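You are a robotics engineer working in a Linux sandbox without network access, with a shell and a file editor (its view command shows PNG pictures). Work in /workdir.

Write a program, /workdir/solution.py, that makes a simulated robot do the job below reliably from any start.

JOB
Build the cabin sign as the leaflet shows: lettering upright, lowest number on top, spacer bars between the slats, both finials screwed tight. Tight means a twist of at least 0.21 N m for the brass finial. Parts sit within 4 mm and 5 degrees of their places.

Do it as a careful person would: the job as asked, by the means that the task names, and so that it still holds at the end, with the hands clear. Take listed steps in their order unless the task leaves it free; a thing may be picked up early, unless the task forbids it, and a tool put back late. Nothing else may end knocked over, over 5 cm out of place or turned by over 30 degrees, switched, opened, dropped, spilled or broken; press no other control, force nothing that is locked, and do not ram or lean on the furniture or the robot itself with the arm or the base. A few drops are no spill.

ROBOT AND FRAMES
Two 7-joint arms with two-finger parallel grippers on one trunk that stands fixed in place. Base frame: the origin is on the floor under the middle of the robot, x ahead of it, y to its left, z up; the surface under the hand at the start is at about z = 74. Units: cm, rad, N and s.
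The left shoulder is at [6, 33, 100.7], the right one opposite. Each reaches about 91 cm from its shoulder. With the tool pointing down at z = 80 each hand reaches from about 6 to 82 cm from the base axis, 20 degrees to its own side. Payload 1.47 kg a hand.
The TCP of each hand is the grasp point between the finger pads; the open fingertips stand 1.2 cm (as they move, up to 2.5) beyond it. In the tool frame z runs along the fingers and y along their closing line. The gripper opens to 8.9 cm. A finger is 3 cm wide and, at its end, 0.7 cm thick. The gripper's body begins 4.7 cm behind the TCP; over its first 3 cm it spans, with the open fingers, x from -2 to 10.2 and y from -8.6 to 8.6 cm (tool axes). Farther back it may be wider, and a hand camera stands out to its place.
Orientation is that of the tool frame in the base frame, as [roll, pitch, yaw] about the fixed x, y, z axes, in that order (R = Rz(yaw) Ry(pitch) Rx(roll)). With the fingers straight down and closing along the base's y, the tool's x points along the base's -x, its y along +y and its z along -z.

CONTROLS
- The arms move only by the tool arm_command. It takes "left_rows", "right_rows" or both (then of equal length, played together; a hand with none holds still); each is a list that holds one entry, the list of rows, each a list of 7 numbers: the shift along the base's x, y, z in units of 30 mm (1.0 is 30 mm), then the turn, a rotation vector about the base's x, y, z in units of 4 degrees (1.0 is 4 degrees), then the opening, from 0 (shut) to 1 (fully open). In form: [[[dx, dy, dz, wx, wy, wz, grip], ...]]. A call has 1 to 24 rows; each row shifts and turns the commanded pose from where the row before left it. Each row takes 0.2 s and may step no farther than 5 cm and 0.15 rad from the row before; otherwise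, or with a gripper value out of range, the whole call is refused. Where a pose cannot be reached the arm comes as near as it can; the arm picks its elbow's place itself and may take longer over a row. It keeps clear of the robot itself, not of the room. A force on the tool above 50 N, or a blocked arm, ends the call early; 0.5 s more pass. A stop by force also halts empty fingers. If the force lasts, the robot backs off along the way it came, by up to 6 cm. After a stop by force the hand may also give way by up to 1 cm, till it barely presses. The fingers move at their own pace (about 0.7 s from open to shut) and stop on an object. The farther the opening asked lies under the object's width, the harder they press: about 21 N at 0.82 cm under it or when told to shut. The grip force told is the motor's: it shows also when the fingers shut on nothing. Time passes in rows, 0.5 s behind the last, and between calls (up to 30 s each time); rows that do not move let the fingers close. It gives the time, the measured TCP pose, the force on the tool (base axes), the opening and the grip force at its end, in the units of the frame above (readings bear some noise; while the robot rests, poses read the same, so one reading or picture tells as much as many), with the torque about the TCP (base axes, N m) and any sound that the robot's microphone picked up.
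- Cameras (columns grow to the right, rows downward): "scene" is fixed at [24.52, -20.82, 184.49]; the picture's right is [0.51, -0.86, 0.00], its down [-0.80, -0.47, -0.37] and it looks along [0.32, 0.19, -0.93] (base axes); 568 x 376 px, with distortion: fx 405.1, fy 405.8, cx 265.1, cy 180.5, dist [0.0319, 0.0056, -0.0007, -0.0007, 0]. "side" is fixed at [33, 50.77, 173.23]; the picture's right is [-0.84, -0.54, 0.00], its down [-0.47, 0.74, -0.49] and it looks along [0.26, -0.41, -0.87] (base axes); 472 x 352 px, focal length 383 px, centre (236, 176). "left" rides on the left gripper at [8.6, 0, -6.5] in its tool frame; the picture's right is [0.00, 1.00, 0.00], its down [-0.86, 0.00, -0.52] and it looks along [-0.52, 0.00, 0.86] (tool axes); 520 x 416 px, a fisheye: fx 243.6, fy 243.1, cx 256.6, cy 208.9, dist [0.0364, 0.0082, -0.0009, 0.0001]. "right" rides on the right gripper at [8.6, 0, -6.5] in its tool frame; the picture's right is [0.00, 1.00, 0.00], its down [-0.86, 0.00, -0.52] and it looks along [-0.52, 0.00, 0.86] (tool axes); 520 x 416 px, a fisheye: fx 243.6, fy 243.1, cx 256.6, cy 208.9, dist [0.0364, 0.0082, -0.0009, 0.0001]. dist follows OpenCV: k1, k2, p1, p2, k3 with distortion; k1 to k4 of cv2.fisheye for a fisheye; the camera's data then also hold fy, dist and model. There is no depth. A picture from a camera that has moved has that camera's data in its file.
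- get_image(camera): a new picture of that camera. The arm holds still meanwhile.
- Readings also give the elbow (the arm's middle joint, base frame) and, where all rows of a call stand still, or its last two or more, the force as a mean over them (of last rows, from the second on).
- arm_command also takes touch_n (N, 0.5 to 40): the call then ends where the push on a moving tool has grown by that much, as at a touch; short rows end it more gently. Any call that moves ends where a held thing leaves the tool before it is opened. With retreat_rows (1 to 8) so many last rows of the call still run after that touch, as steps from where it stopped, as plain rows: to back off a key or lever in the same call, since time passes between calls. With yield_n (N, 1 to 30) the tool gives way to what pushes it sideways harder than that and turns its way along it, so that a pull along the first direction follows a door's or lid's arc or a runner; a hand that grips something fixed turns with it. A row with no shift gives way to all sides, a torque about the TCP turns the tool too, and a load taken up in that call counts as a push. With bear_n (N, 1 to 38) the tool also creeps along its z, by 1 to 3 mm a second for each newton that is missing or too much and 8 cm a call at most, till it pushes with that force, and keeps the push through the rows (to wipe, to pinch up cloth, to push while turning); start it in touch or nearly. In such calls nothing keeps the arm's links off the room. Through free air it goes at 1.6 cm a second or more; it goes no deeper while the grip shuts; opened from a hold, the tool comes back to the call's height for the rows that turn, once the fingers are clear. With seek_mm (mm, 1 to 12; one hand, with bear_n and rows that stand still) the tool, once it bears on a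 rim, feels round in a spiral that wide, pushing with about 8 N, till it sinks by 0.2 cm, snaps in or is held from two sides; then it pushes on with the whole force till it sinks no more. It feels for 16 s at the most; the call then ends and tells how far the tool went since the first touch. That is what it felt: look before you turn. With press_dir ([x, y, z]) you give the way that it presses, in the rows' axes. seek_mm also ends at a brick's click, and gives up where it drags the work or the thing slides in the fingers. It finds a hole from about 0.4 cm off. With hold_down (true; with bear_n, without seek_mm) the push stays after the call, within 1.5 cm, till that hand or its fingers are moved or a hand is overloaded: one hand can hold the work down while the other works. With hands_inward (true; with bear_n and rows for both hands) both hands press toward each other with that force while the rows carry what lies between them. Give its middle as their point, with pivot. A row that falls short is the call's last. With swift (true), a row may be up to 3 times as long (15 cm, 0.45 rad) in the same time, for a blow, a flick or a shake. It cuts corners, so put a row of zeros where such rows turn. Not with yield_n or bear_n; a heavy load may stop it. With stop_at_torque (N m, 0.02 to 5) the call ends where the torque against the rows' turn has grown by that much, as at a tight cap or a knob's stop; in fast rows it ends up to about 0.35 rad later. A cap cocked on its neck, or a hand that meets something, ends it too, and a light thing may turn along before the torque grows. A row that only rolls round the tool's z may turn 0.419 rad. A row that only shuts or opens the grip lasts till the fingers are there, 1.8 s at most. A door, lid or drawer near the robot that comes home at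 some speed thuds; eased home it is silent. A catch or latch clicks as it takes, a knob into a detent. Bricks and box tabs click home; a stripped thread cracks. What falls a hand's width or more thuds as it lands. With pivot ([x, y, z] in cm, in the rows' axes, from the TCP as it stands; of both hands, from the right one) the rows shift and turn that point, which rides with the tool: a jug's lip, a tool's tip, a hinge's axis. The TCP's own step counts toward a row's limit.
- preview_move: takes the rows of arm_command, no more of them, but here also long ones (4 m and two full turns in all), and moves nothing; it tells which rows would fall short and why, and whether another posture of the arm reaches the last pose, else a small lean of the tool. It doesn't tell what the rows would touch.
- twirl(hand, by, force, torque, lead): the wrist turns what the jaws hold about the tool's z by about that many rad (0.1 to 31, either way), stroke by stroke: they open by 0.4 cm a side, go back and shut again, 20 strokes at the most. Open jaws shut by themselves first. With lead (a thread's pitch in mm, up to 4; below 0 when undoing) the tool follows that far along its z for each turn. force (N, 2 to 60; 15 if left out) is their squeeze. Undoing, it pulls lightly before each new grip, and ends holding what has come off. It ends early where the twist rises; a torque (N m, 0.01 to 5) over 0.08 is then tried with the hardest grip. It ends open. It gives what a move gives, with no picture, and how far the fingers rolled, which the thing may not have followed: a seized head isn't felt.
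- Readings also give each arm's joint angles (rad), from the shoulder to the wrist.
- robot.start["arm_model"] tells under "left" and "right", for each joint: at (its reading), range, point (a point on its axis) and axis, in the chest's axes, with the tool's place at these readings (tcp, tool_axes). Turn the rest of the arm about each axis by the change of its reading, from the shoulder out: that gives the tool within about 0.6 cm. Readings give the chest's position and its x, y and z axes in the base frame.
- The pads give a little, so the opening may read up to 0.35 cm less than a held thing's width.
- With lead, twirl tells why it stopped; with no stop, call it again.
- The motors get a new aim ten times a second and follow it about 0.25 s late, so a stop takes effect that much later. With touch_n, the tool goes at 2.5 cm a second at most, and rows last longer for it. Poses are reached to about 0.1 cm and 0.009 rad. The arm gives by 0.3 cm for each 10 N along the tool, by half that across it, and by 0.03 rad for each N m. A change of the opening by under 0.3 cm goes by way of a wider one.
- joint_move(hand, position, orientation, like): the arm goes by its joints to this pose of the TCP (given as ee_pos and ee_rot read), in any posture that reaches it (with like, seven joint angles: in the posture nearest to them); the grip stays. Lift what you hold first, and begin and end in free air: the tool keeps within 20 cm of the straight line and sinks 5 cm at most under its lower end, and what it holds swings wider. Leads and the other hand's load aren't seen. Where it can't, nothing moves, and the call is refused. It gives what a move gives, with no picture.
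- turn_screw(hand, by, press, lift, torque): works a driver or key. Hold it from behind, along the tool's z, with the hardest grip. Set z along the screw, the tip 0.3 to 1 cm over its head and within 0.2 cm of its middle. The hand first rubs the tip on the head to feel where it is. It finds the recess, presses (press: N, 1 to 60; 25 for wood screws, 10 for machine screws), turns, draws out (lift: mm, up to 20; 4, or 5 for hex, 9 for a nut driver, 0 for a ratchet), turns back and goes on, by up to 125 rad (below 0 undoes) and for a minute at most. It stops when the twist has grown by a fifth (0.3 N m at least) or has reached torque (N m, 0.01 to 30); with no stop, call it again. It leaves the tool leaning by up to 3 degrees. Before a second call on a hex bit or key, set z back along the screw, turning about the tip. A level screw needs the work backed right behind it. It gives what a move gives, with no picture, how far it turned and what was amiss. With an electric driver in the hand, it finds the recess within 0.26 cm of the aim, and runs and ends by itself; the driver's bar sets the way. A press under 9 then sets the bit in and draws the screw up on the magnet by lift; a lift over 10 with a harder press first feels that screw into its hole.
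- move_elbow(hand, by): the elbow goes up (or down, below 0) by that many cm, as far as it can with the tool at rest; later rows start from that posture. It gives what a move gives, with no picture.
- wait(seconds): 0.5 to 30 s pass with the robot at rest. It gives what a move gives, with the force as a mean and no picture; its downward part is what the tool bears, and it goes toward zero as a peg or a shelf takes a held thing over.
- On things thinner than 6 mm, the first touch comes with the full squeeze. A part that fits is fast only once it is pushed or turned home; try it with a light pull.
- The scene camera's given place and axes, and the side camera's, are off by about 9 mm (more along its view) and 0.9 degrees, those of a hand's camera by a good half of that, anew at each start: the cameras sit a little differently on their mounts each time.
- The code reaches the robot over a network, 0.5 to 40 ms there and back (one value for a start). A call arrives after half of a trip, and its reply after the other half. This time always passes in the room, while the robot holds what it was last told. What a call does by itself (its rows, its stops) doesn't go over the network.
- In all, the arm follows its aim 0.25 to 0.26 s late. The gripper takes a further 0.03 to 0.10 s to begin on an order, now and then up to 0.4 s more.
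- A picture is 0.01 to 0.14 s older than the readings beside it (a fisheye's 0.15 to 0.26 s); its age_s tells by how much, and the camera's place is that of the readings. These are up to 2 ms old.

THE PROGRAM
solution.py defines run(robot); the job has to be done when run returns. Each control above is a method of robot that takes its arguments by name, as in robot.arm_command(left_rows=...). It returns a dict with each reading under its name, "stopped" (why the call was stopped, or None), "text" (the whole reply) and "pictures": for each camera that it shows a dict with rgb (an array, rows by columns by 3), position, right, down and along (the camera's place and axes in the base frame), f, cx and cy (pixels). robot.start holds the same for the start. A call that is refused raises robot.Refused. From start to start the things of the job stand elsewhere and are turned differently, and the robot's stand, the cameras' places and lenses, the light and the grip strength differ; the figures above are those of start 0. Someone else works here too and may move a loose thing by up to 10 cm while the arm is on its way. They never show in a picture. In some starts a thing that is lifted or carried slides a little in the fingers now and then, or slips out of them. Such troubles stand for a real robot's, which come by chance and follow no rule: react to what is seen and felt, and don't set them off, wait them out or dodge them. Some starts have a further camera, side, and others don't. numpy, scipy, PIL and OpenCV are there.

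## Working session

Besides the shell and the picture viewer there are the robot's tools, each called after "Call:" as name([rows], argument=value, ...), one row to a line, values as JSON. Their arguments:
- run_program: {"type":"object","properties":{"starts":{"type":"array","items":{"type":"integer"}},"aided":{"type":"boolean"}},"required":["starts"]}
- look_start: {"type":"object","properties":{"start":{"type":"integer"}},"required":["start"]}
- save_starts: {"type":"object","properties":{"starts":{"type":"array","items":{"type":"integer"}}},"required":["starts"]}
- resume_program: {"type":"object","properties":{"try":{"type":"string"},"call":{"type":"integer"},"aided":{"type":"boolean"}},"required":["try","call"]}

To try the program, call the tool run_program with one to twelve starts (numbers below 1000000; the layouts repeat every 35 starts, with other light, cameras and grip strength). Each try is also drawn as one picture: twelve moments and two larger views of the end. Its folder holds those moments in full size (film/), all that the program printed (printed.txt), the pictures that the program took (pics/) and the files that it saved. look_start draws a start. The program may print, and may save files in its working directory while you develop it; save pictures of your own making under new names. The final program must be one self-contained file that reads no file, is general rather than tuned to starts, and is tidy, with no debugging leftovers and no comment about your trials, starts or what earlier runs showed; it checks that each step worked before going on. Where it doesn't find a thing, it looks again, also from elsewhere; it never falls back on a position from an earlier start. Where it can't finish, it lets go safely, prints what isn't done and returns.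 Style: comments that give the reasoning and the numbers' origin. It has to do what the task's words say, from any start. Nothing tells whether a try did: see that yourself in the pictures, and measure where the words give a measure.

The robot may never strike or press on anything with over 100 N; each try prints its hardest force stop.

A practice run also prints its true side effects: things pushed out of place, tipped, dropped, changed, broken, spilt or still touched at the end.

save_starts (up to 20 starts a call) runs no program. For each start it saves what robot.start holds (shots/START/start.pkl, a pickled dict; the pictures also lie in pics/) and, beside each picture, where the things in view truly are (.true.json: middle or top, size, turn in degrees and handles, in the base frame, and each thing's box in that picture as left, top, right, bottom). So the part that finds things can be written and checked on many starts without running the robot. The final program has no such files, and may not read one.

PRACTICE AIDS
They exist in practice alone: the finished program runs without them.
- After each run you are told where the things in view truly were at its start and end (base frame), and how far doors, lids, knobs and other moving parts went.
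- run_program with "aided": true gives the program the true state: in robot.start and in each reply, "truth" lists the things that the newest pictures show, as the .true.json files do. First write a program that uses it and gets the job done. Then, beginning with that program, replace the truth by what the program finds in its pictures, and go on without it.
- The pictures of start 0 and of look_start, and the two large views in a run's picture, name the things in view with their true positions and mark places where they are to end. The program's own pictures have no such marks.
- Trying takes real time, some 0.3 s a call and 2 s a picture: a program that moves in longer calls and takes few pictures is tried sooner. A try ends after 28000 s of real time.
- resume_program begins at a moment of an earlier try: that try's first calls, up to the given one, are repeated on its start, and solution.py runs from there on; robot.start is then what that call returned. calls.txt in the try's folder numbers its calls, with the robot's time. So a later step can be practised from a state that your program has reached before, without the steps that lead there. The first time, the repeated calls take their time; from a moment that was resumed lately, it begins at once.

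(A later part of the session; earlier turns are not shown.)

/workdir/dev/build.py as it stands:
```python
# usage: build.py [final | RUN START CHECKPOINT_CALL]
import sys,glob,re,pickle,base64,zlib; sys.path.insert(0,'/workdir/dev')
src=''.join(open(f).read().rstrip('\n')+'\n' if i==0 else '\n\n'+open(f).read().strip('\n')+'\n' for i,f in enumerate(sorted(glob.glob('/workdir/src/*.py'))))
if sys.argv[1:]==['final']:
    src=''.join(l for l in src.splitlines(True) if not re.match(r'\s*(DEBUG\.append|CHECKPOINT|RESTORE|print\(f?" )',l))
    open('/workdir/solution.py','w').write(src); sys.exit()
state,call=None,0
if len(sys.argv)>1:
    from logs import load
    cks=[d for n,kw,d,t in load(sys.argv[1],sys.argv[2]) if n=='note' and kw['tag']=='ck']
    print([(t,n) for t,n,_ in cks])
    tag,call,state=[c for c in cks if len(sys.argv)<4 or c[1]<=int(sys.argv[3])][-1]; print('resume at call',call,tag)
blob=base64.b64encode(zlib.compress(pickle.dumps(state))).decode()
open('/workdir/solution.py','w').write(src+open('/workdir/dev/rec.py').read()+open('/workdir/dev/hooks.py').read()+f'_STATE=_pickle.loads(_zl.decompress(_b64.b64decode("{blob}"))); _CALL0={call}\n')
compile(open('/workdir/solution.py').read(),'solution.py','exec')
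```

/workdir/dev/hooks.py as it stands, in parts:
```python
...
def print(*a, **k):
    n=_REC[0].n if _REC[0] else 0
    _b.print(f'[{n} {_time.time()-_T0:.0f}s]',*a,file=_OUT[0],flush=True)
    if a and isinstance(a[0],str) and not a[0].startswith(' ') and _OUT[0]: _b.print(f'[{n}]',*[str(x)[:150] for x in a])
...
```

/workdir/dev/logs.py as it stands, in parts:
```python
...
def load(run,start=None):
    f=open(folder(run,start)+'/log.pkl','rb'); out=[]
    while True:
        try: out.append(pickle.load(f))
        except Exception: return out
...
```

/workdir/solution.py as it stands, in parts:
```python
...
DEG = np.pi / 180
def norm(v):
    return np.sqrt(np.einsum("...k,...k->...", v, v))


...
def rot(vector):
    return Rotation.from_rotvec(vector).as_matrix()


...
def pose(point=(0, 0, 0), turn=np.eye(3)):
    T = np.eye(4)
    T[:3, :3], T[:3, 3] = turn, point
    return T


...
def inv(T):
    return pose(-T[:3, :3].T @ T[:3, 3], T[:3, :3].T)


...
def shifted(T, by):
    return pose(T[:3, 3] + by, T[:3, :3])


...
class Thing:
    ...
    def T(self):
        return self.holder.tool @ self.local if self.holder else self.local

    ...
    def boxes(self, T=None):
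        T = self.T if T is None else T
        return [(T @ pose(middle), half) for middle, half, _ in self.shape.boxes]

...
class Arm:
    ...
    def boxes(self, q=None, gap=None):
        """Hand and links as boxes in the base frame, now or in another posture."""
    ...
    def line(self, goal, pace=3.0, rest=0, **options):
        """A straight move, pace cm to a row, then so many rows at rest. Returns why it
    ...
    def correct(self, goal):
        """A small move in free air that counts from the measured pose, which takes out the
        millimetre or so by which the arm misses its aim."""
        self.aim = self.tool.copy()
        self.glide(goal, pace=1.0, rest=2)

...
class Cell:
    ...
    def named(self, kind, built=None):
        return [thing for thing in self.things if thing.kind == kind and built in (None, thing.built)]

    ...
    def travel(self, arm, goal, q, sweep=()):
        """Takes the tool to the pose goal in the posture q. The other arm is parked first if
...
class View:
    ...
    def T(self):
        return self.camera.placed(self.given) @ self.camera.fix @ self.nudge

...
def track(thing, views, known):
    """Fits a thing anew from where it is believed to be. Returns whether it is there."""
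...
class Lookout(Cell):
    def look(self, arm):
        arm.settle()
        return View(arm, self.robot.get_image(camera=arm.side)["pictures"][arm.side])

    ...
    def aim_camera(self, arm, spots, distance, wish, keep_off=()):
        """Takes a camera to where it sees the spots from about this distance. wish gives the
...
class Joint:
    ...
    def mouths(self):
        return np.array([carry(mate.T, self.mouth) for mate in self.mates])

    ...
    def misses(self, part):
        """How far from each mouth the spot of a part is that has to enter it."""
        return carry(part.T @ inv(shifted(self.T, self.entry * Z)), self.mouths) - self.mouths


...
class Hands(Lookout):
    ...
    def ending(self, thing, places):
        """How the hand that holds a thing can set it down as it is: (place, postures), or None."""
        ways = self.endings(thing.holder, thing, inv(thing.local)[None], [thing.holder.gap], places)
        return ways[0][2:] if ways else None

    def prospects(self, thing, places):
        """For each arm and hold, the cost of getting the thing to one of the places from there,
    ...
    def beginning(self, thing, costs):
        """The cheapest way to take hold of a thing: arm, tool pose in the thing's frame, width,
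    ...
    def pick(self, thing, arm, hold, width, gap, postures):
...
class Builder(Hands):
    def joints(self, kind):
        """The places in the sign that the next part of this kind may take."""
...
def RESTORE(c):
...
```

```bash
cd /workdir && cat src/m_sign.py dev/hooks.py dev/rec.py dev/ed.py dev/o.sh dev/off.py dev/see.py dev/zoom.py
```

```text
# --------------------------------------------------------------------------------------
# Building the sign.
# --------------------------------------------------------------------------------------
TWIST = 0.3  # N m: the 0.21 asked for, and a margin for the reading


class Builder(Hands):
    def joints(self, kind):
        """The places in the sign that the next part of this kind may take."""
        posts, top = self.named("post", built=True), POST_HEIGHT / 2
        if kind == "post":
            joints = [Joint([self.plinth], (end * SPAN, 0, PLINTH[2] / 2),
                            pose(top * Z, axes(Z, -end * X)), TENON_LENGTH) for end in (-1, 1)]
        elif kind == "finial":
            sunk = STUD_LENGTH - RAIL[2]
            joints = [Joint([post], (top + STUD_LENGTH) * Z, pose((BALL_HEIGHT - sunk) * Z, rot(k * np.pi / 4 * Z)), sunk)
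                      for post in posts for k in range(8)]
        else:
            half = SHAPES[kind].half[2]
            if kind == "rail":
                mouth, entry = (top + STUD_LENGTH) * Z, STUD_LENGTH
            else:
                stack = sum(2 * part.shape.half[2] for part in self.things
                            if part.built and part.kind in (*SLATS, "spacer"))
                mouth, entry = ((POST_WIDTH - GROOVE_DEPTH) / 2, 0, top), POST_HEIGHT - stack
            # Slats are lettered on both faces, and the other bars have no right way up.
            rolls = {"spacer": (0, 90, 180, 270), "rail": (0, 180)}.get(kind, [0])
            joints = [Joint(posts, mouth, pose((half - entry) * Z, rot(yaw * Z) @ rot(roll * DEG * X)), entry)
                      for yaw in (0, np.pi) for roll in rolls]
        return [joint for joint in joints
                if all(apart(joint.T, part.T)[0] > 1 for part in self.named(kind, built=True))]

    def watch(self, thing, joint, postures):
        """Gives the other hand's camera a view of the joint, out of the working arm's way.
        A part can only slide along the pads, which shows best along their closing line."""
        arm, bar = thing.holder, len(joint.mates) > 1
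        swept = [box for q in np.linspace(*postures, 4) for box in arm.boxes(q)]
        spots = np.vstack([joint.mouths + rise * Z for rise in (-1, 0.5, 2)])
        self.aim_camera(arm.other, spots, 26 if bar else 22, keep_off=swept, wish=lambda out:
                        5 * np.abs(out[:, 2] - (0.7 if bar else 0.5)) - 2.5 * np.abs(out @ arm.tool[:3, 1]))

    def measure(self, thing, joint):
        """Measures a part in the hand and its mates in the same pictures."""
        views = [self.look(arm) for arm in self.arms]
        self.check_hold(thing, views)
        for mate in joint.mates:
            if not track(mate, views, self.things):
                raise Trouble(f"the {mate} is not where it was")
        fit([thing, *joint.mates], views, self.things, (3, 2, 1.5), nudge=True)
        print("   off", *joint.misses(thing), "turn", rotvec((inv(joint.T) @ thing.T)[:3, :3]) / DEG, "hold", thing.local[:3, 3], "nudge", *[v.nudge[:3, 3] for v in views])

    def fit_in(self, thing, joint, postures):
        arm = thing.holder

        def over(height):
            return shifted(joint.T @ inv(thing.local), height * Z)

        self.travel(arm, over(joint.hover), postures[1], postures)
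        self.watch(thing, joint, postures)
        self.measure(thing, joint)
        shift, turn = apart(arm.tool, over(joint.hover))
        if shift > 1.2 or turn > 0.08:
            return  # too far from what was checked for room; it has to be planned anew
        arm.correct(over(joint.hover))
        for attempt in range(6):
            arm.correct(over(joint.entry + 0.6))
            self.measure(thing, joint)
            arm.correct(over(joint.entry + 0.3))
            print("   at 0.3", *joint.misses(thing), arm.force, arm.moment)
            for depth in (0.1, -0.2, -0.7):
                stopped = arm.line(over(joint.entry + depth), pace=0.1, rest=3, touch_n=TOUCH)
                print("   depth", depth, bool(stopped), *joint.misses(thing), arm.force, arm.moment)
                if stopped:
                    break
            self.measure(thing, joint)
            if joint.misses(thing)[:, 2].max() < -0.35 or thing.kind == "finial":
                break
            arm.glide(shifted(arm.aim, Z * (0.4 - joint.misses(thing)[:, 2].min())), pace=0.3, rest=2)
        else:
            raise SystemExit
        if thing.kind == "finial":
            reply = arm.call("twirl", hand=arm.side, by=31, torque=TWIST, lead=1.0)
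            print(reply["text"])
            raise SystemExit
        stopped = arm.line(over(-0.15), pace=0.4, touch_n=TOUCH)
        print("   seat", bool(stopped), arm.force, arm.moment, np.round(arm.tool[:3, 3] - over(0)[:3, 3], 2))
        if arm.tool[2, 3] - over(0)[2, 3] > 0.4:
            self.measure(thing, joint)
            raise SystemExit
        self.let_go(thing, joint.hover)
        thing.local, thing.level, thing.built = joint.T, True, True
        views = [self.look(arm) for arm in self.arms]
        print("   built", track(thing, views, self.things), np.round(apart(thing.T, joint.T), 3))

    def build(self, first=0):
        slats = sorted(SLATS, key=SLATS.get, reverse=True)  # the lowest number ends on top
        order = ["post", "post", slats[0], *(kind for slat in slats[1:] for kind in ("spacer", slat)),
                 "rail", "finial", "finial"]
        for kind in order[sum(thing.built for thing in self.things):]:
            CHECKPOINT(self, kind)
            thing = min(self.named(kind, built=False), key=lambda thing: norm(thing.T[:2, 3]))
            self.bring(thing, self.joints(kind), self.fit_in)


def run(robot):
    builder = Builder(robot)
    RESTORE(builder)
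    try:
        if not builder.things:
            builder.survey()
        builder.build()
    except SystemExit:
        pass

# ---- DEV ONLY: hooks ----
import builtins as _b, traceback as _tb, base64 as _b64, zlib as _zl
np.set_printoptions(precision=2, suppress=True, linewidth=200)
_REC=[None]; _OUT=[None]; _T0=_time.time()
def print(*a, **k):
    n=_REC[0].n if _REC[0] else 0
    _b.print(f'[{n} {_time.time()-_T0:.0f}s]',*a,file=_OUT[0],flush=True)
    if a and isinstance(a[0],str) and not a[0].startswith(' ') and _OUT[0]: _b.print(f'[{n}]',*[str(x)[:150] for x in a])
class _Dbg(list):
    def append(s,x): print('      dbg',*x)
DEBUG=_Dbg()
def CHECKPOINT(c,tag):
    st=dict(things=[(t.kind,t.local.tolist(),t.holder and t.holder.side,t.level,bool(t.sure),t.built) for t in c.things],
            arms=[(a.bias.tolist(),a.aim.tolist(),a.grip,(a.camera.fix.tolist(),a.camera.offset.tolist(),[x.tolist() for x in a.sightings]),{k:v for k,v in _START[0]['pictures'][a.side].items() if k in('f','fy','cx','cy','dist')},a.camera.size,a.tool.tolist()) for a in c.arms],
            start={k:_START[0][k] for k in('arm_model','chest position','chest axes')})
    print('  == checkpoint',tag)
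    if _REC[0]: _REC[0].note('ck',(tag,_REC[0].n,st))
_START=[None]
def RESTORE(c):
    if not _STATE: return
    for a,(b,aim,g,fix,_,_,tool) in zip(c.arms,_STATE['arms']):
        a.bias=np.array(b); a.aim=np.array(aim); a.grip=g; a.camera.fix,a.camera.offset=np.array(fix[:2]); a.sightings=list(np.array(fix[2])); a.tool=np.array(tool)
    for kind,T,h,level,sure,built in _STATE['things']:
        t=Thing(kind,np.array(T)); t.level,t.sure,t.built=level,sure,built
        if h: t.holder=getattr(c,h); t.holder.held=t
        c.things.append(t)
    c.furnish(c.named('slat board')[0].T,c.named('spacer board')[0].T); c.unseen=[]
_run=run
def run(robot):
    _OUT[0]=open('out.txt','w')
    if _STATE:
        robot.start.update(_STATE['start'])
        robot.start['pictures']={s:dict(a[4],rgb=np.zeros((*a[5][::-1],3),np.uint8)) for s,a in zip(('left','right'),_STATE['arms'])}
    _START[0]=robot.start
    r=_REC[0]=Recorder(robot); r.n=_CALL0; r.note('state',(_STATE,_CALL0))
    try: _run(r)
    except Exception as e: print(' '+_tb.format_exc()[-2500:]); print('CRASH',repr(e))
    print('end; cpu %.0f s, wall %.0f s'%(_time.process_time(),_time.time()-_T0))
_look=Lookout.look
def _look2(c,arm):
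    v=_look(c,arm)
    if _REC[0]: _REC[0].note('look',(_REC[0].n,[(t.kind,t.local.tolist(),t.holder and t.holder.side,t.level,bool(t.sure),t.built) for t in c.things],[(a.camera.fix,a.camera.offset,np.array(a.sightings[:14])) for a in c.arms],[a.bias.tolist() for a in c.arms]))
    return v
Lookout.look=_look2

# ---- DEV ONLY: recorder ----
import pickle as _pickle, time as _time
class Recorder:
    def __init__(s,robot):
        s._r=robot; s.start=robot.start; s.Refused=robot.Refused; s._f=open('log.pkl','wb'); s.n=0
        s._w('start',{},robot.start,0)
    def _w(s,*a):
        _pickle.dump(a,s._f); s._f.flush()
    def note(s,tag,val=None): s._w('note',{'tag':tag},val,0)
    def __getattr__(s,name):
        f=getattr(s._r,name)
        def g(**kw):
            t=_time.time()
            try: d=f(**kw)
            except s.Refused as e:
                s._w(name,kw,{'refused':str(e)},_time.time()-t); raise
            s.n+=1
            s._w(name,kw,d,_time.time()-t); return d
        return g
def sub(path,old,new,count=1):
    p='/workdir/src/'+path; s=open(p).read()
    assert s.count(old)>=1,(path,old[:60]); assert count!=1 or s.count(old)==1,('many',path,old[:60])
    open(p,'w').write(s.replace(old,new))
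def fun(path,name,new):
    """replaces a whole def (or class) by name; new='' deletes it"""
    import re
    p='/workdir/src/'+path; L=open(p).read().split('\n')
    ks=[k for k,l in enumerate(L) if re.match(r'\s*(def|class) '+name+r'\b',l)]; assert len(ks)==1,(path,name,ks)
    a=ks[0]; ind=len(L[a])-len(L[a].lstrip()); b=a+1
    while b<len(L) and (not L[b].strip() or len(L[b])-len(L[b].lstrip())>ind): b+=1
    while not L[b-1].strip(): b-=1
    while L[a-1].strip().startswith('@'): a-=1
    if not new:
        while not L[a-1].strip(): a-=1
    L[a:b]=new.strip('\n').split('\n') if new else []
    open(p,'w').write('\n'.join(L))
#!/bin/bash
# o.sh RUN START [from-call] [d]
f=/workdir/runs/$(printf %03d $1)_start$2/out.txt
awk -v a=${3:-0} -v b=${4:-99999} '/^\[/{n=substr($1,2)+0} n>=a&&n<=b' $f | if [ -n "$5" ]; then cat; else grep -v ' dbg '; fi | grep -v '^  ' | sed 's/ [0-9]*s\]/]/; s/  */ /g' | cut -c1-170
# offline helpers: rebuild Views from a log
import sys,glob,time,pickle; sys.path.insert(0,'/workdir/dev')
for f in sorted(glob.glob('/workdir/src/*.py')): exec(compile(open(f).read(),f,'exec'))
from logs import *; from mont import *
from PIL import Image
np.set_printoptions(precision=2,suppress=True,linewidth=200)
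DEBUG=[]
import os
if os.path.exists('/workdir/tmp/a.png'): os.remove('/workdir/tmp/a.png')
KIND={'sign plinth':'plinth','top rail':'rail','spacer bar':'spacer','brass finial':'finial','slat board':'slat board','spacer board':'spacer board','grooved post':'post'}
def kind_of(t): return KIND.get(t['name'],t['name'].split()[0] if 'name slat' in t['name'] else None)
def replay(run,s=None,only=None):
    L=load(run,s)
    class R: start=L[0][2]
    cell=Cell(R); views=[]; truth={}; n=0
    for name,kw,d,t in L:
        if name=='note' or 'refused' in d: continue
        for th in d.get('truth',[]): truth[(th['name'],tuple(th['centre']))]=th
        if name=='get_image':
            if kw['camera'] in('left','right'):
                if only is None or n in only: views.append(View(getattr(cell,kw['camera']),d['pictures'][kw['camera']]))
                n+=1
        else:
            for a in cell.arms: a.read(d)
    return cell,views,[t for t in truth.values() if kind_of(t)]
def centre(th):
    return carry(th.T,[0,0,{'finial':2.1-BALL_HEIGHT,'slat board':1.1,'spacer board':.4}.get(th.kind,0)])
def overlay(v,things,sc=2,classes=False):
    im=v.image.clip(0,255).astype(np.uint8)
    if classes:
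        cols=dict(table=(120,120,120),wood=(255,120,0),board=(110,50,20),pine=(255,220,120),cream=(255,255,255),brass=(255,255,0),red=(255,0,0),green=(0,255,0),blue=(60,60,255),black=(160,0,160))
        im=sum(v.chance[k][...,None]*np.array(c) for k,c in cols.items()).astype(np.uint8)
    m=cv2.resize(v.free,v.camera.size)<60; im[m]=im[m]*.7+np.array([0,40,60])
    im=cv2.resize(im,None,fx=sc,fy=sc,interpolation=cv2.INTER_CUBIC)
    for t in things:
        tr=Trace(v,t,[o for o in things if o is not t])
        for u,r in zip(tr.uv,tr.rim): cv2.circle(im,tuple(np.round(((u+.5)*sc-.5)*16).astype(int).tolist()),12,(0,255,0) if r else (0,255,255),-1,cv2.LINE_AA,4)
    return Image.fromarray(im)
def snap(run,s,calls,state_at=None):
    """cell as believed at picture call state_at (default: first of calls), and Views of those picture calls"""
    L=load(run,s)
    class R: start=L[0][2]
    cell=Builder(R); views=[]; n=0; truth={}
    notes={d[0]:d for name,kw,d,t in L if name=='note' and kw['tag']=='look'}
    calls=[max(k for k in notes if k<=c) for c in calls]
    _,things,fixes,bias=notes[max(k for k in notes if k<=state_at) if state_at else min(calls)]
    for a,f,b in zip(cell.arms,fixes,bias): a.camera.fix,a.camera.offset,a.sightings=(f[0],f[1],list(f[2])) if len(f)==3 else (np.array(f),np.eye(4),[]); a.bias=np.array(b)
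    for name,kw,d,t in L[1:]:
        if name=='note':
            if kw['tag']=='state': n=d[1]
            continue
        if 'refused' in d: continue
        n+=1
        if n>max(calls): break
        if name=='get_image':
            if n in calls:
                views.append(View(getattr(cell,kw['camera']),d['pictures'][kw['camera']])); views[-1].n=n; views[-1].truth=d.get('truth')
        else:
            for a in cell.arms: a.read(d)
    for kind,T,h,level,sure,built in things:
        t=Thing(kind,np.array(T)); t.level,t.sure,t.built=level,sure,built
        if h: t.holder=getattr(cell,h); t.holder.held=t
        cell.things.append(t)
    if things: cell.furnish(cell.named('slat board')[0].T,cell.named('spacer board')[0].T); cell.unseen=[]
    return cell,views
# usage: see.py [c] [x2] run:start:call,call[:stateat] ...   -> tmp/a.png
exec(open('/workdir/dev/off.py').read())
ims=[];lab=[]; cls='c' in sys.argv; sc=next((float(a[1:]) for a in sys.argv[1:] if a[0]=='x'),1)
for a in sys.argv[1:]:
    if ':' not in a: continue
    run,s,calls,*at=a.split(':')
    for c in calls.split(','):
        cell,views=snap(run,s,[int(c)],int(at[0]) if at else None)
        for v in views:
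            ims.append(overlay(v,[] if 'raw' in sys.argv else cell.things,sc)); lab.append(f'{run}:{s}:{c}')
            if cls: ims.append(overlay(v,[],sc,True)); lab.append('')
mont(ims,'/workdir/tmp/a.png',min(len(ims),max(1,int(3.3/sc)) if not cls else (4 if sc<1 else 2)),1,lab)
# usage: zoom.py [raw] [w=40] run:start:call[:stateat]@x,y,z ... crops around a base-frame point
exec(open('/workdir/dev/off.py').read())
ims=[];lab=[]; w=next((int(a[2:]) for a in sys.argv if a[:2]=='w='),40); sc=max(1,round(240/w))
for a in sys.argv[1:]:
    if ':' not in a: continue
    a,p=a.split('@'); p=np.array(eval(p),float); run,s,calls,*at=a.split(':')
    for c in calls.split(','):
        cell,views=snap(run,s,[int(c)],int(at[0]) if at else None); v=views[0]
        u=np.round(v.project(p)).astype(int); crop=v.image[max(u[1]-w,0):u[1]+w,max(u[0]-w,0):u[0]+w]
        v.image=255*(v.image/np.percentile(crop,99.5))**.7
        ims.append(overlay(v,[] if 'raw' in sys.argv else cell.things,sc).crop(tuple(np.r_[u-w,u+w]*sc))); lab.append(f'{run}:{s}:{c}')
mont(ims,'/workdir/tmp/a.png',min(len(ims),3 if len(ims)!=4 else 2),1,lab)
```

```bash
cd /workdir && tail -40 solution.py | cut -c1-200; ls runs | tail; dev/o.sh 12 34; cat runs/012_start34/calls.txt | tail -25 | cut -c1-220
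```

```text
    for kind,T,h,level,sure,built in _STATE['things']:
        t=Thing(kind,np.array(T)); t.level,t.sure,t.built=level,sure,built
        if h: t.holder=getattr(c,h); t.holder.held=t
        c.things.append(t)
    c.furnish(c.named('slat board')[0].T,c.named('spacer board')[0].T); c.unseen=[]
_run=run
def run(robot):
    _OUT[0]=open('out.txt','w')
    if _STATE:
        robot.start.update(_STATE['start'])
        robot.start['pictures']={s:dict(a[4],rgb=np.zeros((*a[5][::-1],3),np.uint8)) for s,a in zip(('left','right'),_STATE['arms'])}
    _START[0]=robot.start
    r=_REC[0]=Recorder(robot); r.n=_CALL0; r.note('state',(_STATE,_CALL0))
    try: _run(r)
    except Exception as e: print(' '+_tb.format_exc()[-2500:]); print('CRASH',repr(e))
    print('end; cpu %.0f s, wall %.0f s'%(_time.process_time(),_time.time()-_T0))
_look=Lookout.look
def _look2(c,arm):
    v=_look(c,arm)
    if _REC[0]: _REC[0].note('look',(_REC[0].n,[(t.kind,t.local.tolist(),t.holder and t.holder.side,t.level,bool(t.sure),t.built) for t in c.things],[(a.camera.fix,a.camera.offset,np.array(a.sightings
    return v
Lookout.look=_look2
_STATE=_pickle.loads(_zl.decompress(_b64.b64decode("eJzNvXk8VV37+I9kKiENUqFUoqKiEmWfTFvmzFNFHCEhU2gwZoikqExJkYyRMiTONoVKmSIZMsssVFTKdy3nnJz7/j2f/XQ/9z8/r169lj2sfb3Xda1rXWvkxXjjrCfd/M+FiK0hTM5W1nYnnSKO
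def _run(r):
    c=Builder(r); RESTORE(c)
    f=min(c.named('finial'),key=lambda t:t.T[1,3]); L=c.left
    c.park(c.right)
    for b in (180,140):
        c.aim_camera(L,carry(f.T,CORNERS),13,lambda o:9*o[:,2]-5*o@heading(b*DEG)); c.look(L)
    js=c.joints('finial'); c.pick(f,*c.beginning(f,c.prospects(f,js))); print(' gap',L.gap,f.local[:3,3])
    j,q=c.ending(f,js)
    over=lambda h:shifted(j.T@inv(f.local),h*Z)
    c.travel(L,over(j.hover),q[1],q); v=[c.look(L)]; track(j.mates[0],v,c.things)
    L.correct(over(j.entry+.4)); c.look(L)
    CHECKPOINT(c,'above')
    s=L.line(over(-0.2),pace=.08,touch_n=3); print('touch',bool(s),j.misses(f),L.force); c.look(L)
    for k in range(3):
        d=L.call('twirl',hand='left',by=31,torque=.3,lead=1.0); print(' ',{k:v for k,v in d.items() if k not in('truth','pictures') and 'right' not in k}); print('tw',j.misses(f),L.gap); c.look(L)
        if 'no stop' not in d['text'] and k: break
    L.aim=L.tool.copy(); f.pass_to(None); L.fingers(5); L.glide(shifted(L.aim,6*Z)); c.look(L)
008_start31
008_start34
009_start34
010_start1
010_start34
011_start1
011_start34
012_start34
908_start1
908_start31
[431] gap 2.84 [0.05 0. 0.54]
[437] == checkpoint above
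[438] touch True [[-0.02 0.01 -0.01]] [-0.9 0.4 0.4]
[441] {'stopped': 'the grip shut on nothing', 'text': 'clock: 673.8\nleft_ee_pos: [42.91, -6.28, 100.99]\nleft_ee_rot: [3.136, 0.007, -0.365]\nleft_contact_force: [0.3, 0
[441] tw [[-0.06 -0.2 -0.28]] 0.0
[444] {'stopped': 'the jaws are shut, and hold nothing', 'text': 'clock: 676.9\nleft_ee_pos: [42.91, -6.27, 100.99]\nleft_ee_rot: [3.136, 0.007, -0.365]\nleft_contact_for
[444] tw [[-0.03 -0.18 -0.28]] 0.0
[450] end; cpu 8 s, wall 515 s
426 633.8 s get_image
427 635.0 s arm_command
428 636.1 s arm_command
429 639.4 s arm_command
430 640.3 s arm_command
431 642.6 s arm_command
432 645.5 s joint_move
433 647.6 s joint_move
434 648.6 s wait
435 648.6 s get_image
436 650.0 s arm_command
437 650.0 s get_image
438 652.3 s arm_command
439 653.3 s wait
440 653.4 s get_image
441 673.8 s twirl
442 674.8 s wait
443 674.8 s get_image
444 676.9 s twirl
445 677.9 s wait
446 677.9 s get_image
447 679.1 s arm_command
448 680.0 s arm_command
449 681.0 s wait
450 681.0 s get_image
```

```bash
cd /workdir && python -c "
import json,glob
for s in (0,34):
  for f in sorted(glob.glob(f'shots/{s}/**/*scene*.true.json',recursive=True)):
    d=json.load(open(f))
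    for t in (d if isinstance(d,list) else d.get('things',d)):
        if 'finial' in str(t) or 'post' in str(t): print(t)
"; cat dev/logs.py dev/mont.py
```

```text
{'name': 'grooved post', 'centre': [78.9, -17.3, 85.3], 'size': [3.4, 3.4, 22.6], 'yaw': 101.0, 'tilt': 0, 'foot_top_z': [74.0, 96.6], 'box': [351, 135, 380, 178]}
{'name': 'grooved post', 'centre': [74.5, -41.5, 75.7], 'size': [3.4, 3.4, 22.6], 'yaw': -62.0, 'tilt': 90, 'foot_top_z': [74.0, 77.4], 'box': [419, 187, 441, 267]}
{'name': 'brass finial', 'centre': [75.0, 39.9, 76.9], 'size': [2.9, 2.9, 4.2], 'yaw': 91.0, 'tilt': 0, 'foot_top_z': [74.8, 79.0], 'box': [188, 90, 198, 103]}
{'name': 'brass finial', 'centre': [75.1, 33.7, 76.9], 'size': [2.9, 2.9, 4.2], 'yaw': 91.0, 'tilt': 0, 'foot_top_z': [74.8, 79.0], 'box': [204, 98, 214, 111]}
{'name': 'grooved post', 'centre': [76.4, -4.3, 85.3], 'size': [3.4, 3.4, 22.6], 'yaw': 157.0, 'tilt': 0, 'foot_top_z': [74.0, 96.6], 'box': [249, 282, 265, 305]}
{'name': 'grooved post', 'centre': [73.3, 4.8, 75.7], 'size': [3.4, 3.4, 22.6], 'yaw': -114.0, 'tilt': 90, 'foot_top_z': [74.0, 77.4], 'box': [273, 224, 290, 304]}
{'name': 'brass finial', 'centre': [68.9, 45.7, 76.9], 'size': [2.9, 2.9, 4.2], 'yaw': 88.0, 'tilt': 0, 'foot_top_z': [74.8, 79.0], 'box': [388, 175, 400, 186]}
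{'name': 'brass finial', 'centre': [68.6, 39.5, 76.9], 'size': [2.9, 2.9, 4.2], 'yaw': 88.0, 'tilt': 0, 'foot_top_z': [74.8, 79.0], 'box': [369, 185, 381, 196]}
import pickle,glob
def folder(run,start=None):
    return glob.glob(f'/workdir/runs/{int(run):03d}_start{"*" if start is None else start}')[0]
def load(run,start=None):
    f=open(folder(run,start)+'/log.pkl','rb'); out=[]
    while True:
        try: out.append(pickle.load(f))
        except Exception: return out
def pics(run,start=None):
    out={};tag=None;last=None;n=0
    for name,kw,d,t in load(run,start):
        if name=='note': tag=kw['tag']
        elif name=='get_image':
            out[tag or 'p%d'%n]=(kw['camera'],d['pictures'][kw['camera']],last); tag=None; n+=1
        elif 'left_ee_pos' in d: last=d
    return out
import sys
from PIL import Image, ImageDraw
def mont(files,out,cols=3,scale=1.0,labels=None):
    ims=[Image.open(f).convert('RGB') if isinstance(f,str) else f for f in files]
    ims=[i.resize((int(i.width*scale),int(i.height*scale)),Image.LANCZOS) for i in ims]
    w=max(i.width for i in ims);h=max(i.height for i in ims)
    rows=(len(ims)+cols-1)//cols
    M=Image.new('RGB',(w*cols,h*rows))
    for k,i in enumerate(ims):
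        M.paste(i,((k%cols)*w,(k//cols)*h))
        l=labels[k] if labels else (files[k][-40:] if isinstance(files[k],str) else str(k))
        ImageDraw.Draw(M).text(((k%cols)*w+3,(k//cols)*h+3),l,fill=(255,255,0))
    M.save(out)
if __name__=='__main__':
    mont(sys.argv[4:],sys.argv[1],int(sys.argv[2]),float(sys.argv[3]))
```

```bash
cd /workdir/dev && python -c "
from logs import *
L=load(12,34)
for n,kw,d,t in L[-26:]:
    if n in('note','get_image'): continue
    print(n,{k:v for k,v in kw.items() if 'rows' not in k},{k[5:]:v for k,v in d.items() if k.startswith('left_') and 'elbow' not in k}, d.get('stopped'))
    if n=='twirl': print(d['text'][-400:])
print(L[0][2]['arm_model']['left']['range'],L[0][2]['arm_model']['left']['axis'][6])
"; export OMP_NUM_THREADS=1; python zoom.py raw w=90 12:34:435,437,440@42.9,-6.2,99.5
```

```text
joint_move {'hand': 'left', 'like': [0.3445472578557571, 0.4138591602265203, 0.0155, 1.3466912452567432, -0.011414477631677395, 1.3829500695544639, -0.06757250403713122], 'position': [61.61052808176573, 12.454180583836303, 101.81178702013305], 'orientation': [-3.136646846588205, 0.0020738549658703143, -0.428116506111643]} {'ee_pos': [61.59, 12.48, 101.87], 'ee_rot': [-3.14, -0.002, -0.429], 'contact_force': [0.8, 0.1, -0.2], 'moment': [-0.01, -0.02, -0.01], 'finger_gap': 2.84, 'grasp_force': 27.8, 'joint angles': [0.342, 0.412, 0.017, 1.353, -0.009, 1.377, -0.072]} None
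joint_move {'hand': 'left', 'like': [0.8113743098579173, 0.21315441485428166, 0.0, 1.5794557815943577, 0.0032883124720558604, 1.3544124899420398, 1.1558178208973395], 'position': [43.11427717466093, -6.152381566541159, 103.46676939074892], 'orientation': [-3.1380000159085943, 0.005000195668191765, 0.3455082494654522]} {'ee_pos': [43.13, -6.17, 103.42], 'ee_rot': [-3.133, 0.007, 0.342], 'contact_force': [0.3, -0.5, -1.1], 'moment': [0.0, -0.01, 0.02], 'finger_gap': 2.84, 'grasp_force': 27.9, 'joint angles': [0.73, 0.22, 0.094, 1.573, -0.017, 1.36, 1.166]} None
wait {'seconds': 0.5} {'ee_pos': [43.13, -6.18, 103.47], 'ee_rot': [-3.135, 0.005, 0.347], 'contact_force': [-0.1, -0.3, -0.7], 'mean force': [-0.04, -0.02, -0.7], 'moment': [0.03, 0.02, 0.01], 'finger_gap': 2.84, 'grasp_force': 27.6, 'joint angles': [0.73, 0.22, 0.093, 1.573, -0.019, 1.36, 1.173]} None
arm_command {} {'ee_pos': [42.83, -6.02, 101.66], 'ee_rot': [3.138, 0.007, 0.332], 'contact_force': [0.7, -0.2, -0.4], 'mean force': [-0.21, -0.37, -0.88], 'moment': [-0.01, 0.02, -0.01], 'finger_gap': 2.84, 'grasp_force': 28.3, 'joint angles': [0.726, 0.201, 0.096, 1.651, -0.012, 1.29, 1.155]} None
arm_command {'touch_n': 3} {'ee_pos': [42.95, -6.1, 101.26], 'ee_rot': [3.138, 0.007, 0.332], 'contact_force': [-0.9, 0.4, 0.4], 'moment': [0.04, 0.0, 0.02], 'finger_gap': 2.84, 'grasp_force': 28.2, 'joint angles': [0.724, 0.208, 0.096, 1.653, -0.012, 1.281, 1.155]} stopped in row 9 (left hand): the force on the tool changed by as much as was asked; the commanded pose now lies on the row's line, as far along as the tool got
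wait {'seconds': 0.5} {'ee_pos': [42.95, -6.1, 101.26], 'ee_rot': [3.138, 0.007, 0.332], 'contact_force': [0.1, 0.5, -0.2], 'mean force': [-0.17, 0.36, 0.14], 'moment': [0.03, -0.03, -0.05], 'finger_gap': 2.84, 'grasp_force': 27.6, 'joint angles': [0.724, 0.208, 0.096, 1.653, -0.012, 1.281, 1.155]} None
twirl {'hand': 'left', 'by': 31, 'torque': 0.3, 'lead': 1.0} {'ee_pos': [42.91, -6.28, 100.99], 'ee_rot': [3.136, 0.007, -0.365], 'contact_force': [0.3, 0.8, -0.3], 'mean force': [-0.05, 0.23, 0.21], 'moment': [0.01, -0.02, -0.02], 'finger_gap': 0.0, 'grasp_force': 18.4, 'joint angles': [0.632, 0.218, 0.204, 1.649, -0.038, 1.281, 0.478]} the grip shut on nothing
t_mean force: [-0.02, -0.15, -0.16]
right_moment: [0.02, 0.01, 0.03]
right_finger_gap: 8.9
right_grasp_force: 0.0
right_joint angles: [-0.133, -0.808, -0.002, 2.194, 0.0, 1.758, -0.136]
right_elbow: [-11.26, -30.87, 124.87]
chest position: [0.0, -0.0, 100.7]
chest axes: [[1.0, 0.0, 0.0], [0.0, 1.0, 0.0], [0.0, 0.0, 1.0]]
heard: thud
fingers rolled: 3.84
strokes: 2
stopped: the grip shut on nothing
wait {'seconds': 0.5} {'ee_pos': [42.91, -6.27, 100.99], 'ee_rot': [3.136, 0.007, -0.365], 'contact_force': [0.4, 0.1, 0.3], 'mean force': [0.07, 0.09, -0.12], 'moment': [0.03, -0.02, -0.02], 'finger_gap': 0.0, 'grasp_force': 18.6, 'joint angles': [0.632, 0.218, 0.204, 1.649, -0.038, 1.281, 0.478]} None
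twirl {'hand': 'left', 'by': 31, 'torque': 0.3, 'lead': 1.0} {'ee_pos': [42.91, -6.27, 100.99], 'ee_rot': [3.136, 0.007, -0.365], 'contact_force': [0.2, -1.2, -0.3], 'mean force': [-0.02, -0.1, -0.04], 'moment': [0.01, 0.03, -0.03], 'finger_gap': 0.0, 'grasp_force': 18.1, 'joint angles': [0.632, 0.218, 0.204, 1.649, -0.038, 1.281, 0.478]} the jaws are shut, and hold nothing
right_mean force: [-0.1, 0.01, 0.06]
right_moment: [0.02, 0.01, -0.01]
right_finger_gap: 8.9
right_grasp_force: 0.0
right_joint angles: [-0.133, -0.808, -0.002, 2.194, 0.0, 1.758, -0.136]
right_elbow: [-11.26, -30.87, 124.87]
chest position: [0.0, -0.0, 100.7]
chest axes: [[1.0, 0.0, 0.0], [0.0, 1.0, 0.0], [0.0, 0.0, 1.0]]
fingers rolled: 0.0
strokes: 0
stopped: the jaws are shut, and hold nothing
wait {'seconds': 0.5} {'ee_pos': [42.91, -6.28, 100.99], 'ee_rot': [3.136, 0.007, -0.365], 'contact_force': [0.3, -0.5, 0.2], 'mean force': [-0.03, -0.03, 0.06], 'moment': [0.01, 0.01, 0.03], 'finger_gap': 0.0, 'grasp_force': 17.6, 'joint angles': [0.632, 0.218, 0.204, 1.649, -0.038, 1.281, 0.478]} None
arm_command {} {'ee_pos': [42.91, -6.28, 100.99], 'ee_rot': [3.136, 0.007, -0.365], 'contact_force': [0.1, -0.4, 0.6], 'mean force': [0.04, -0.37, 0.06], 'moment': [-0.01, 0.02, -0.03], 'finger_gap': 4.94, 'grasp_force': 0.1, 'joint angles': [0.632, 0.218, 0.204, 1.649, -0.038, 1.281, 0.478]} None
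arm_command {} {'ee_pos': [42.96, -6.28, 106.91], 'ee_rot': [3.136, 0.007, -0.365], 'contact_force': [0.2, 0.2, -0.2], 'moment': [-0.01, 0.03, 0.0], 'finger_gap': 4.94, 'grasp_force': 0.1, 'joint angles': [0.634, 0.223, 0.209, 1.477, -0.038, 1.452, 0.478]} None
wait {'seconds': 0.5} {'ee_pos': [42.98, -6.27, 106.95], 'ee_rot': [3.136, 0.007, -0.365], 'contact_force': [0.0, -0.4, -0.4], 'mean force': [0.23, -0.04, -0.06], 'moment': [0.01, -0.01, -0.03], 'finger_gap': 4.94, 'grasp_force': 0.1, 'joint angles': [0.634, 0.223, 0.209, 1.475, -0.04, 1.452, 0.478]} None
[[-3.05433, 3.05433], [-2.02458, 2.05949], [-3.05433, 3.05433], [-0.05236, 3.15905], [-3.05433, 3.05433], [-1.65806, 3.10669], [-3.05433, 3.05433]] [-0.0006, -0.0005, 1.0]
```

View /workdir/tmp/a.png

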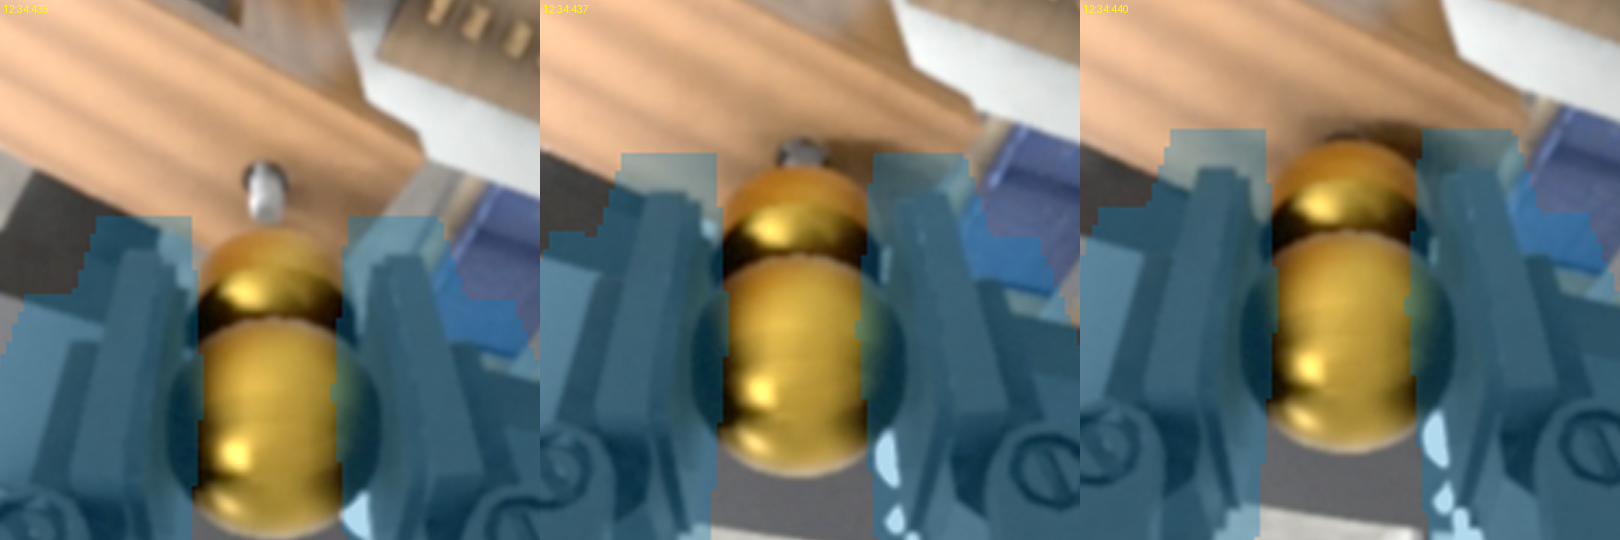

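```bash
cd /workdir && python dev/build.py 11 34 413 && cat >> solution.py <<'E'
def _run(r):
    c=Builder(r); RESTORE(c)
    f=min(c.named('finial'),key=lambda t:t.T[1,3]); L=c.left; R=c.right
    def tr(d):
        return [(t['name'][:7],t['centre'],t['yaw'],t['tilt']) for t in d.get('truth',[]) if ('finial' in t['name'] or 'post' in t['name']) and norm(np.array(t['centre'][:2])-L.tool[:2,3])<6]
    def show(tag,d=None):
        if d: print(' ',tag,{k:v for k,v in d.items() if k not in('truth','pictures','text') and k[:4] not in('righ','left','ches')})
        c.look(L); c.look(R); d=L.call('wait',seconds=.5)
        print(' ',tag,j.misses(f),L.force,L.moment,L.gap,L.q[6],tr(d))
    js=c.joints('finial'); c.pick(f,*c.beginning(f,c.prospects(f,js))); print(' gap',L.gap,f.local[:3,3])
    j,q=c.ending(f,js)
    turn=-2.8-q[0][6]; q[:,6]+=turn; j.local=j.local@pose(turn=rot(-turn*Z))
    over=lambda h:shifted(j.T@inv(f.local),h*Z)
    c.travel(L,over(j.hover),q[1],q)
    swept = [box for qq in np.linspace(*q, 4) for box in L.boxes(qq)]+[(pose(j.mouths[0]+11*Z),np.array([11,11,4]))]
    c.aim_camera(R,np.vstack([j.mouths + rise * Z for rise in (-1, 0.5, 1)]),20,lambda o:6*o[:,2],swept)
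    v=[c.look(L),c.look(R)]; track(j.mates[0],v,c.things)
    L.correct(over(j.entry+.6)); L.correct(over(j.entry+.3)); show('above')
    s=L.line(over(-0.2),pace=.08,touch_n=3); show('touch')
    d=L.call('arm_command',left_rows=[[[0]*7]*6],bear_n=5); show('bear',d)
    row=[0,0,0,0,0,-.3/4/DEG,0]
    for k in range(3):
        d=L.call('arm_command',left_rows=[[row]*6],bear_n=5,stop_at_torque=.15); show('turn',d)
    d=L.call('arm_command',left_rows=[[[0,0,.03,0,0,0,0]]*6],touch_n=9); show('pull',d)
    d=L.call('arm_command',left_rows=[[[0]*7]*6],bear_n=8,seek_mm=3); show('seek',d)
E
```

```text
[('post', 45), ('post', 78), ('blue', 110), ('spacer', 143), ('red', 178), ('spacer', 222), ('black', 256), ('spacer', 313), ('green', 346), ('rail', 379), ('finial', 413)]
resume at call 413 finial
```

Call:
resume_program(try="011_start34", call=413, aided=true)

```text
start 34: the program ran to its end; ended at 690 s after 58 calls; force stops 0; side effects: cabin finial is still touched; picture: runs/013_start34/film.png
truly, at the start (base frame, cm): sign plinth middle [45.5, 6.7, 75.8], turned 79.0 degrees; grooved post middle [76.4, -4.3, 85.3], turned 157.0 degrees; grooved post middle [73.3, 4.8, 75.7], turned -114.0 degrees; blue name slat middle [52.3, -25.0, 76.6], turned -180.0 degrees; spacer bar middle [52.5, 47.3, 76.2], turned 178.0 degrees; red name slat middle [52.3, -15.8, 76.6], turned -180.0 degrees; spacer bar middle [52.3, 43.8, 76.2], turned 178.0 degrees; black name slat middle [58.5, -35.7, 75.0], turned 170.0 degrees; spacer bar middle [52.2, 40.2, 76.2], turned 178.0 degrees; green name slat middle [52.3, -20.4, 76.6], turned -180.0 degrees; top rail middle [55.4, 34.2, 76.2], turned 178.0 degrees; brass finial middle [68.9, 45.7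, 76.9], turned 88.0 degrees; brass finial middle [68.6, 39.5, 76.9], turned 88.0 degrees; spacer board middle [55.7, 40.0, 74.8], turned -92.0 degrees; slat board middle [55.8, -22.7, 75.5], turned -90.0 degrees; cabin sign leaflet middle [85.5, 39.3, 87.3], turned -86.0 degrees
truly, at the end (base frame, cm): sign plinth middle [45.5, 6.7, 75.8], turned 79.0 degrees; grooved post middle [47.9, 19.5, 86.7], turned -101.0 degrees; grooved post middle [43.2, -6.0, 86.7], turned 79.0 degrees; blue name slat middle [45.6, 6.9, 79.4], turned -101.0 degrees; spacer bar middle [45.6, 6.8, 91.4], turned 79.0 degrees; red name slat middle [45.6, 6.7, 84.2], turned -101.0 degrees; spacer bar middle [45.6, 6.7, 86.6], turned -101.0 degrees; black name slat middle [45.6, 6.8, 89.0], turned 79.0 degrees; spacer bar middle [45.6, 6.8, 81.8], turned -101.0 degrees; green name slat middle [45.6, 6.8, 93.8], turned -101.0 degrees; top rail middle [45.6, 6.8, 96.4], turned 80.0 degrees; brass finial middle [68.9, 45.7, 76.9], turned 88.0 degrees; brass finial middle [43.3, -5.9, 99.7], turned -22.0 degrees; slat board middle [55.8, -22.7, 75.5], turned -90.0 degrees
[471] end; cpu 7 s, wall 108 s
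```

```bash
cd /workdir; grep -v dbg runs/013_start34/out.txt | sed 's/  */ /g' | cut -c1-330
```

```text
[423 13s] gap 2.83 [0.13 0. 0.69]
[436 31s] above [[ 0.05 -0.04 0.28]] [ 0.06 0.05 -0.99] [ 0. -0.01 -0.02] 2.83 -0.342 [('grooved', [43.2, -6.1, 86.7], 79.0, 0), ('brass f', [43.2, -6.1, 100.4], 133.0, 0)]
[441 38s] touch [[ 0.09 -0.09 -0.45]] [-0.52 -0.28 0.04] [-0.04 0.04 0.01] 2.83 -0.344 [('grooved', [43.2, -6.1, 86.7], 79.0, 0), ('brass f', [43.3, -6.1, 99.7], 133.0, 0)]
[442 40s] bear {'stopped': None, 'clock': 654.8}
[446 45s] bear [[ 0.06 -0.11 -0.45]] [-0.52 -0.27 4.15] [-0.02 -0.01 -0.06] 2.83 -0.344 [('grooved', [43.2, -6.1, 86.7], 79.0, 0), ('brass f', [43.2, -6.1, 99.7], 133.0, 0)]
[447 48s] turn {'stopped': None, 'clock': 658.7}
[451 53s] turn [[-0.04 -0.08 -0.51]] [0.51 0.42 3.38] [0.04 0.03 0.02] 2.83 -2.149 [('grooved', [43.1, -6.1, 86.7], 78.0, 0), ('brass f', [43.1, -6.1, 99.7], 30.0, 0)]
[452 55s] turn {'stopped': None, 'clock': 662.2}
[456 60s] turn [[-0.04 -0.01 -0.5 ]] [ 0.23 -0.65 5.04] [-0.08 0.02 0.01] 2.83 -3.053 [('grooved', [43.1, -6.1, 86.7], 78.0, 0), ('brass f', [43.1, -6.1, 99.7], -22.0, 0)]
[457 61s] turn {'stopped': None, 'clock': 665.1}
[461 66s] turn [[-0.04 0. -0.5 ]] [ 0.23 -0.85 5.11] [-0.03 0.02 0.01] 2.83 -3.053 [('grooved', [43.1, -6.1, 86.7], 78.0, 0), ('brass f', [43.1, -6.1, 99.7], -22.0, 0)]
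[462 68s] pull {'stopped': None, 'clock': 669.0}
[466 73s] pull [[-0.09 0.01 -0.41]] [ 0. -0.39 -2.9 ] [-0.06 0. 0.01] 2.83 -3.053 [('grooved', [43.1, -6.1, 86.8], 78.0, 0), ('brass f', [43.0, -6.0, 99.8], -22.0, 0)]
[467 103s] seek {'stopped': None, 'clock': 688.3, 'the left tool went since the first touch': [0.21, 0.09, -0.06]}
[471 108s] seek [[ 0.19 0.1 -0.57]] [-1.13 -0.67 7.05] [0.03 0. 0.01] 2.83 -3.053 [('grooved', [43.2, -6.0, 86.7], 79.0, 1), ('brass f', [43.3, -5.9, 99.7], -22.0, 1)]
[471 108s] end; cpu 7 s, wall 108 s
```

```bash
cd /workdir/dev && export OMP_NUM_THREADS=1; python zoom.py raw w=45 13:34:435,440,465@43.2,-6.1,99.3
```

```text
(no output)
```

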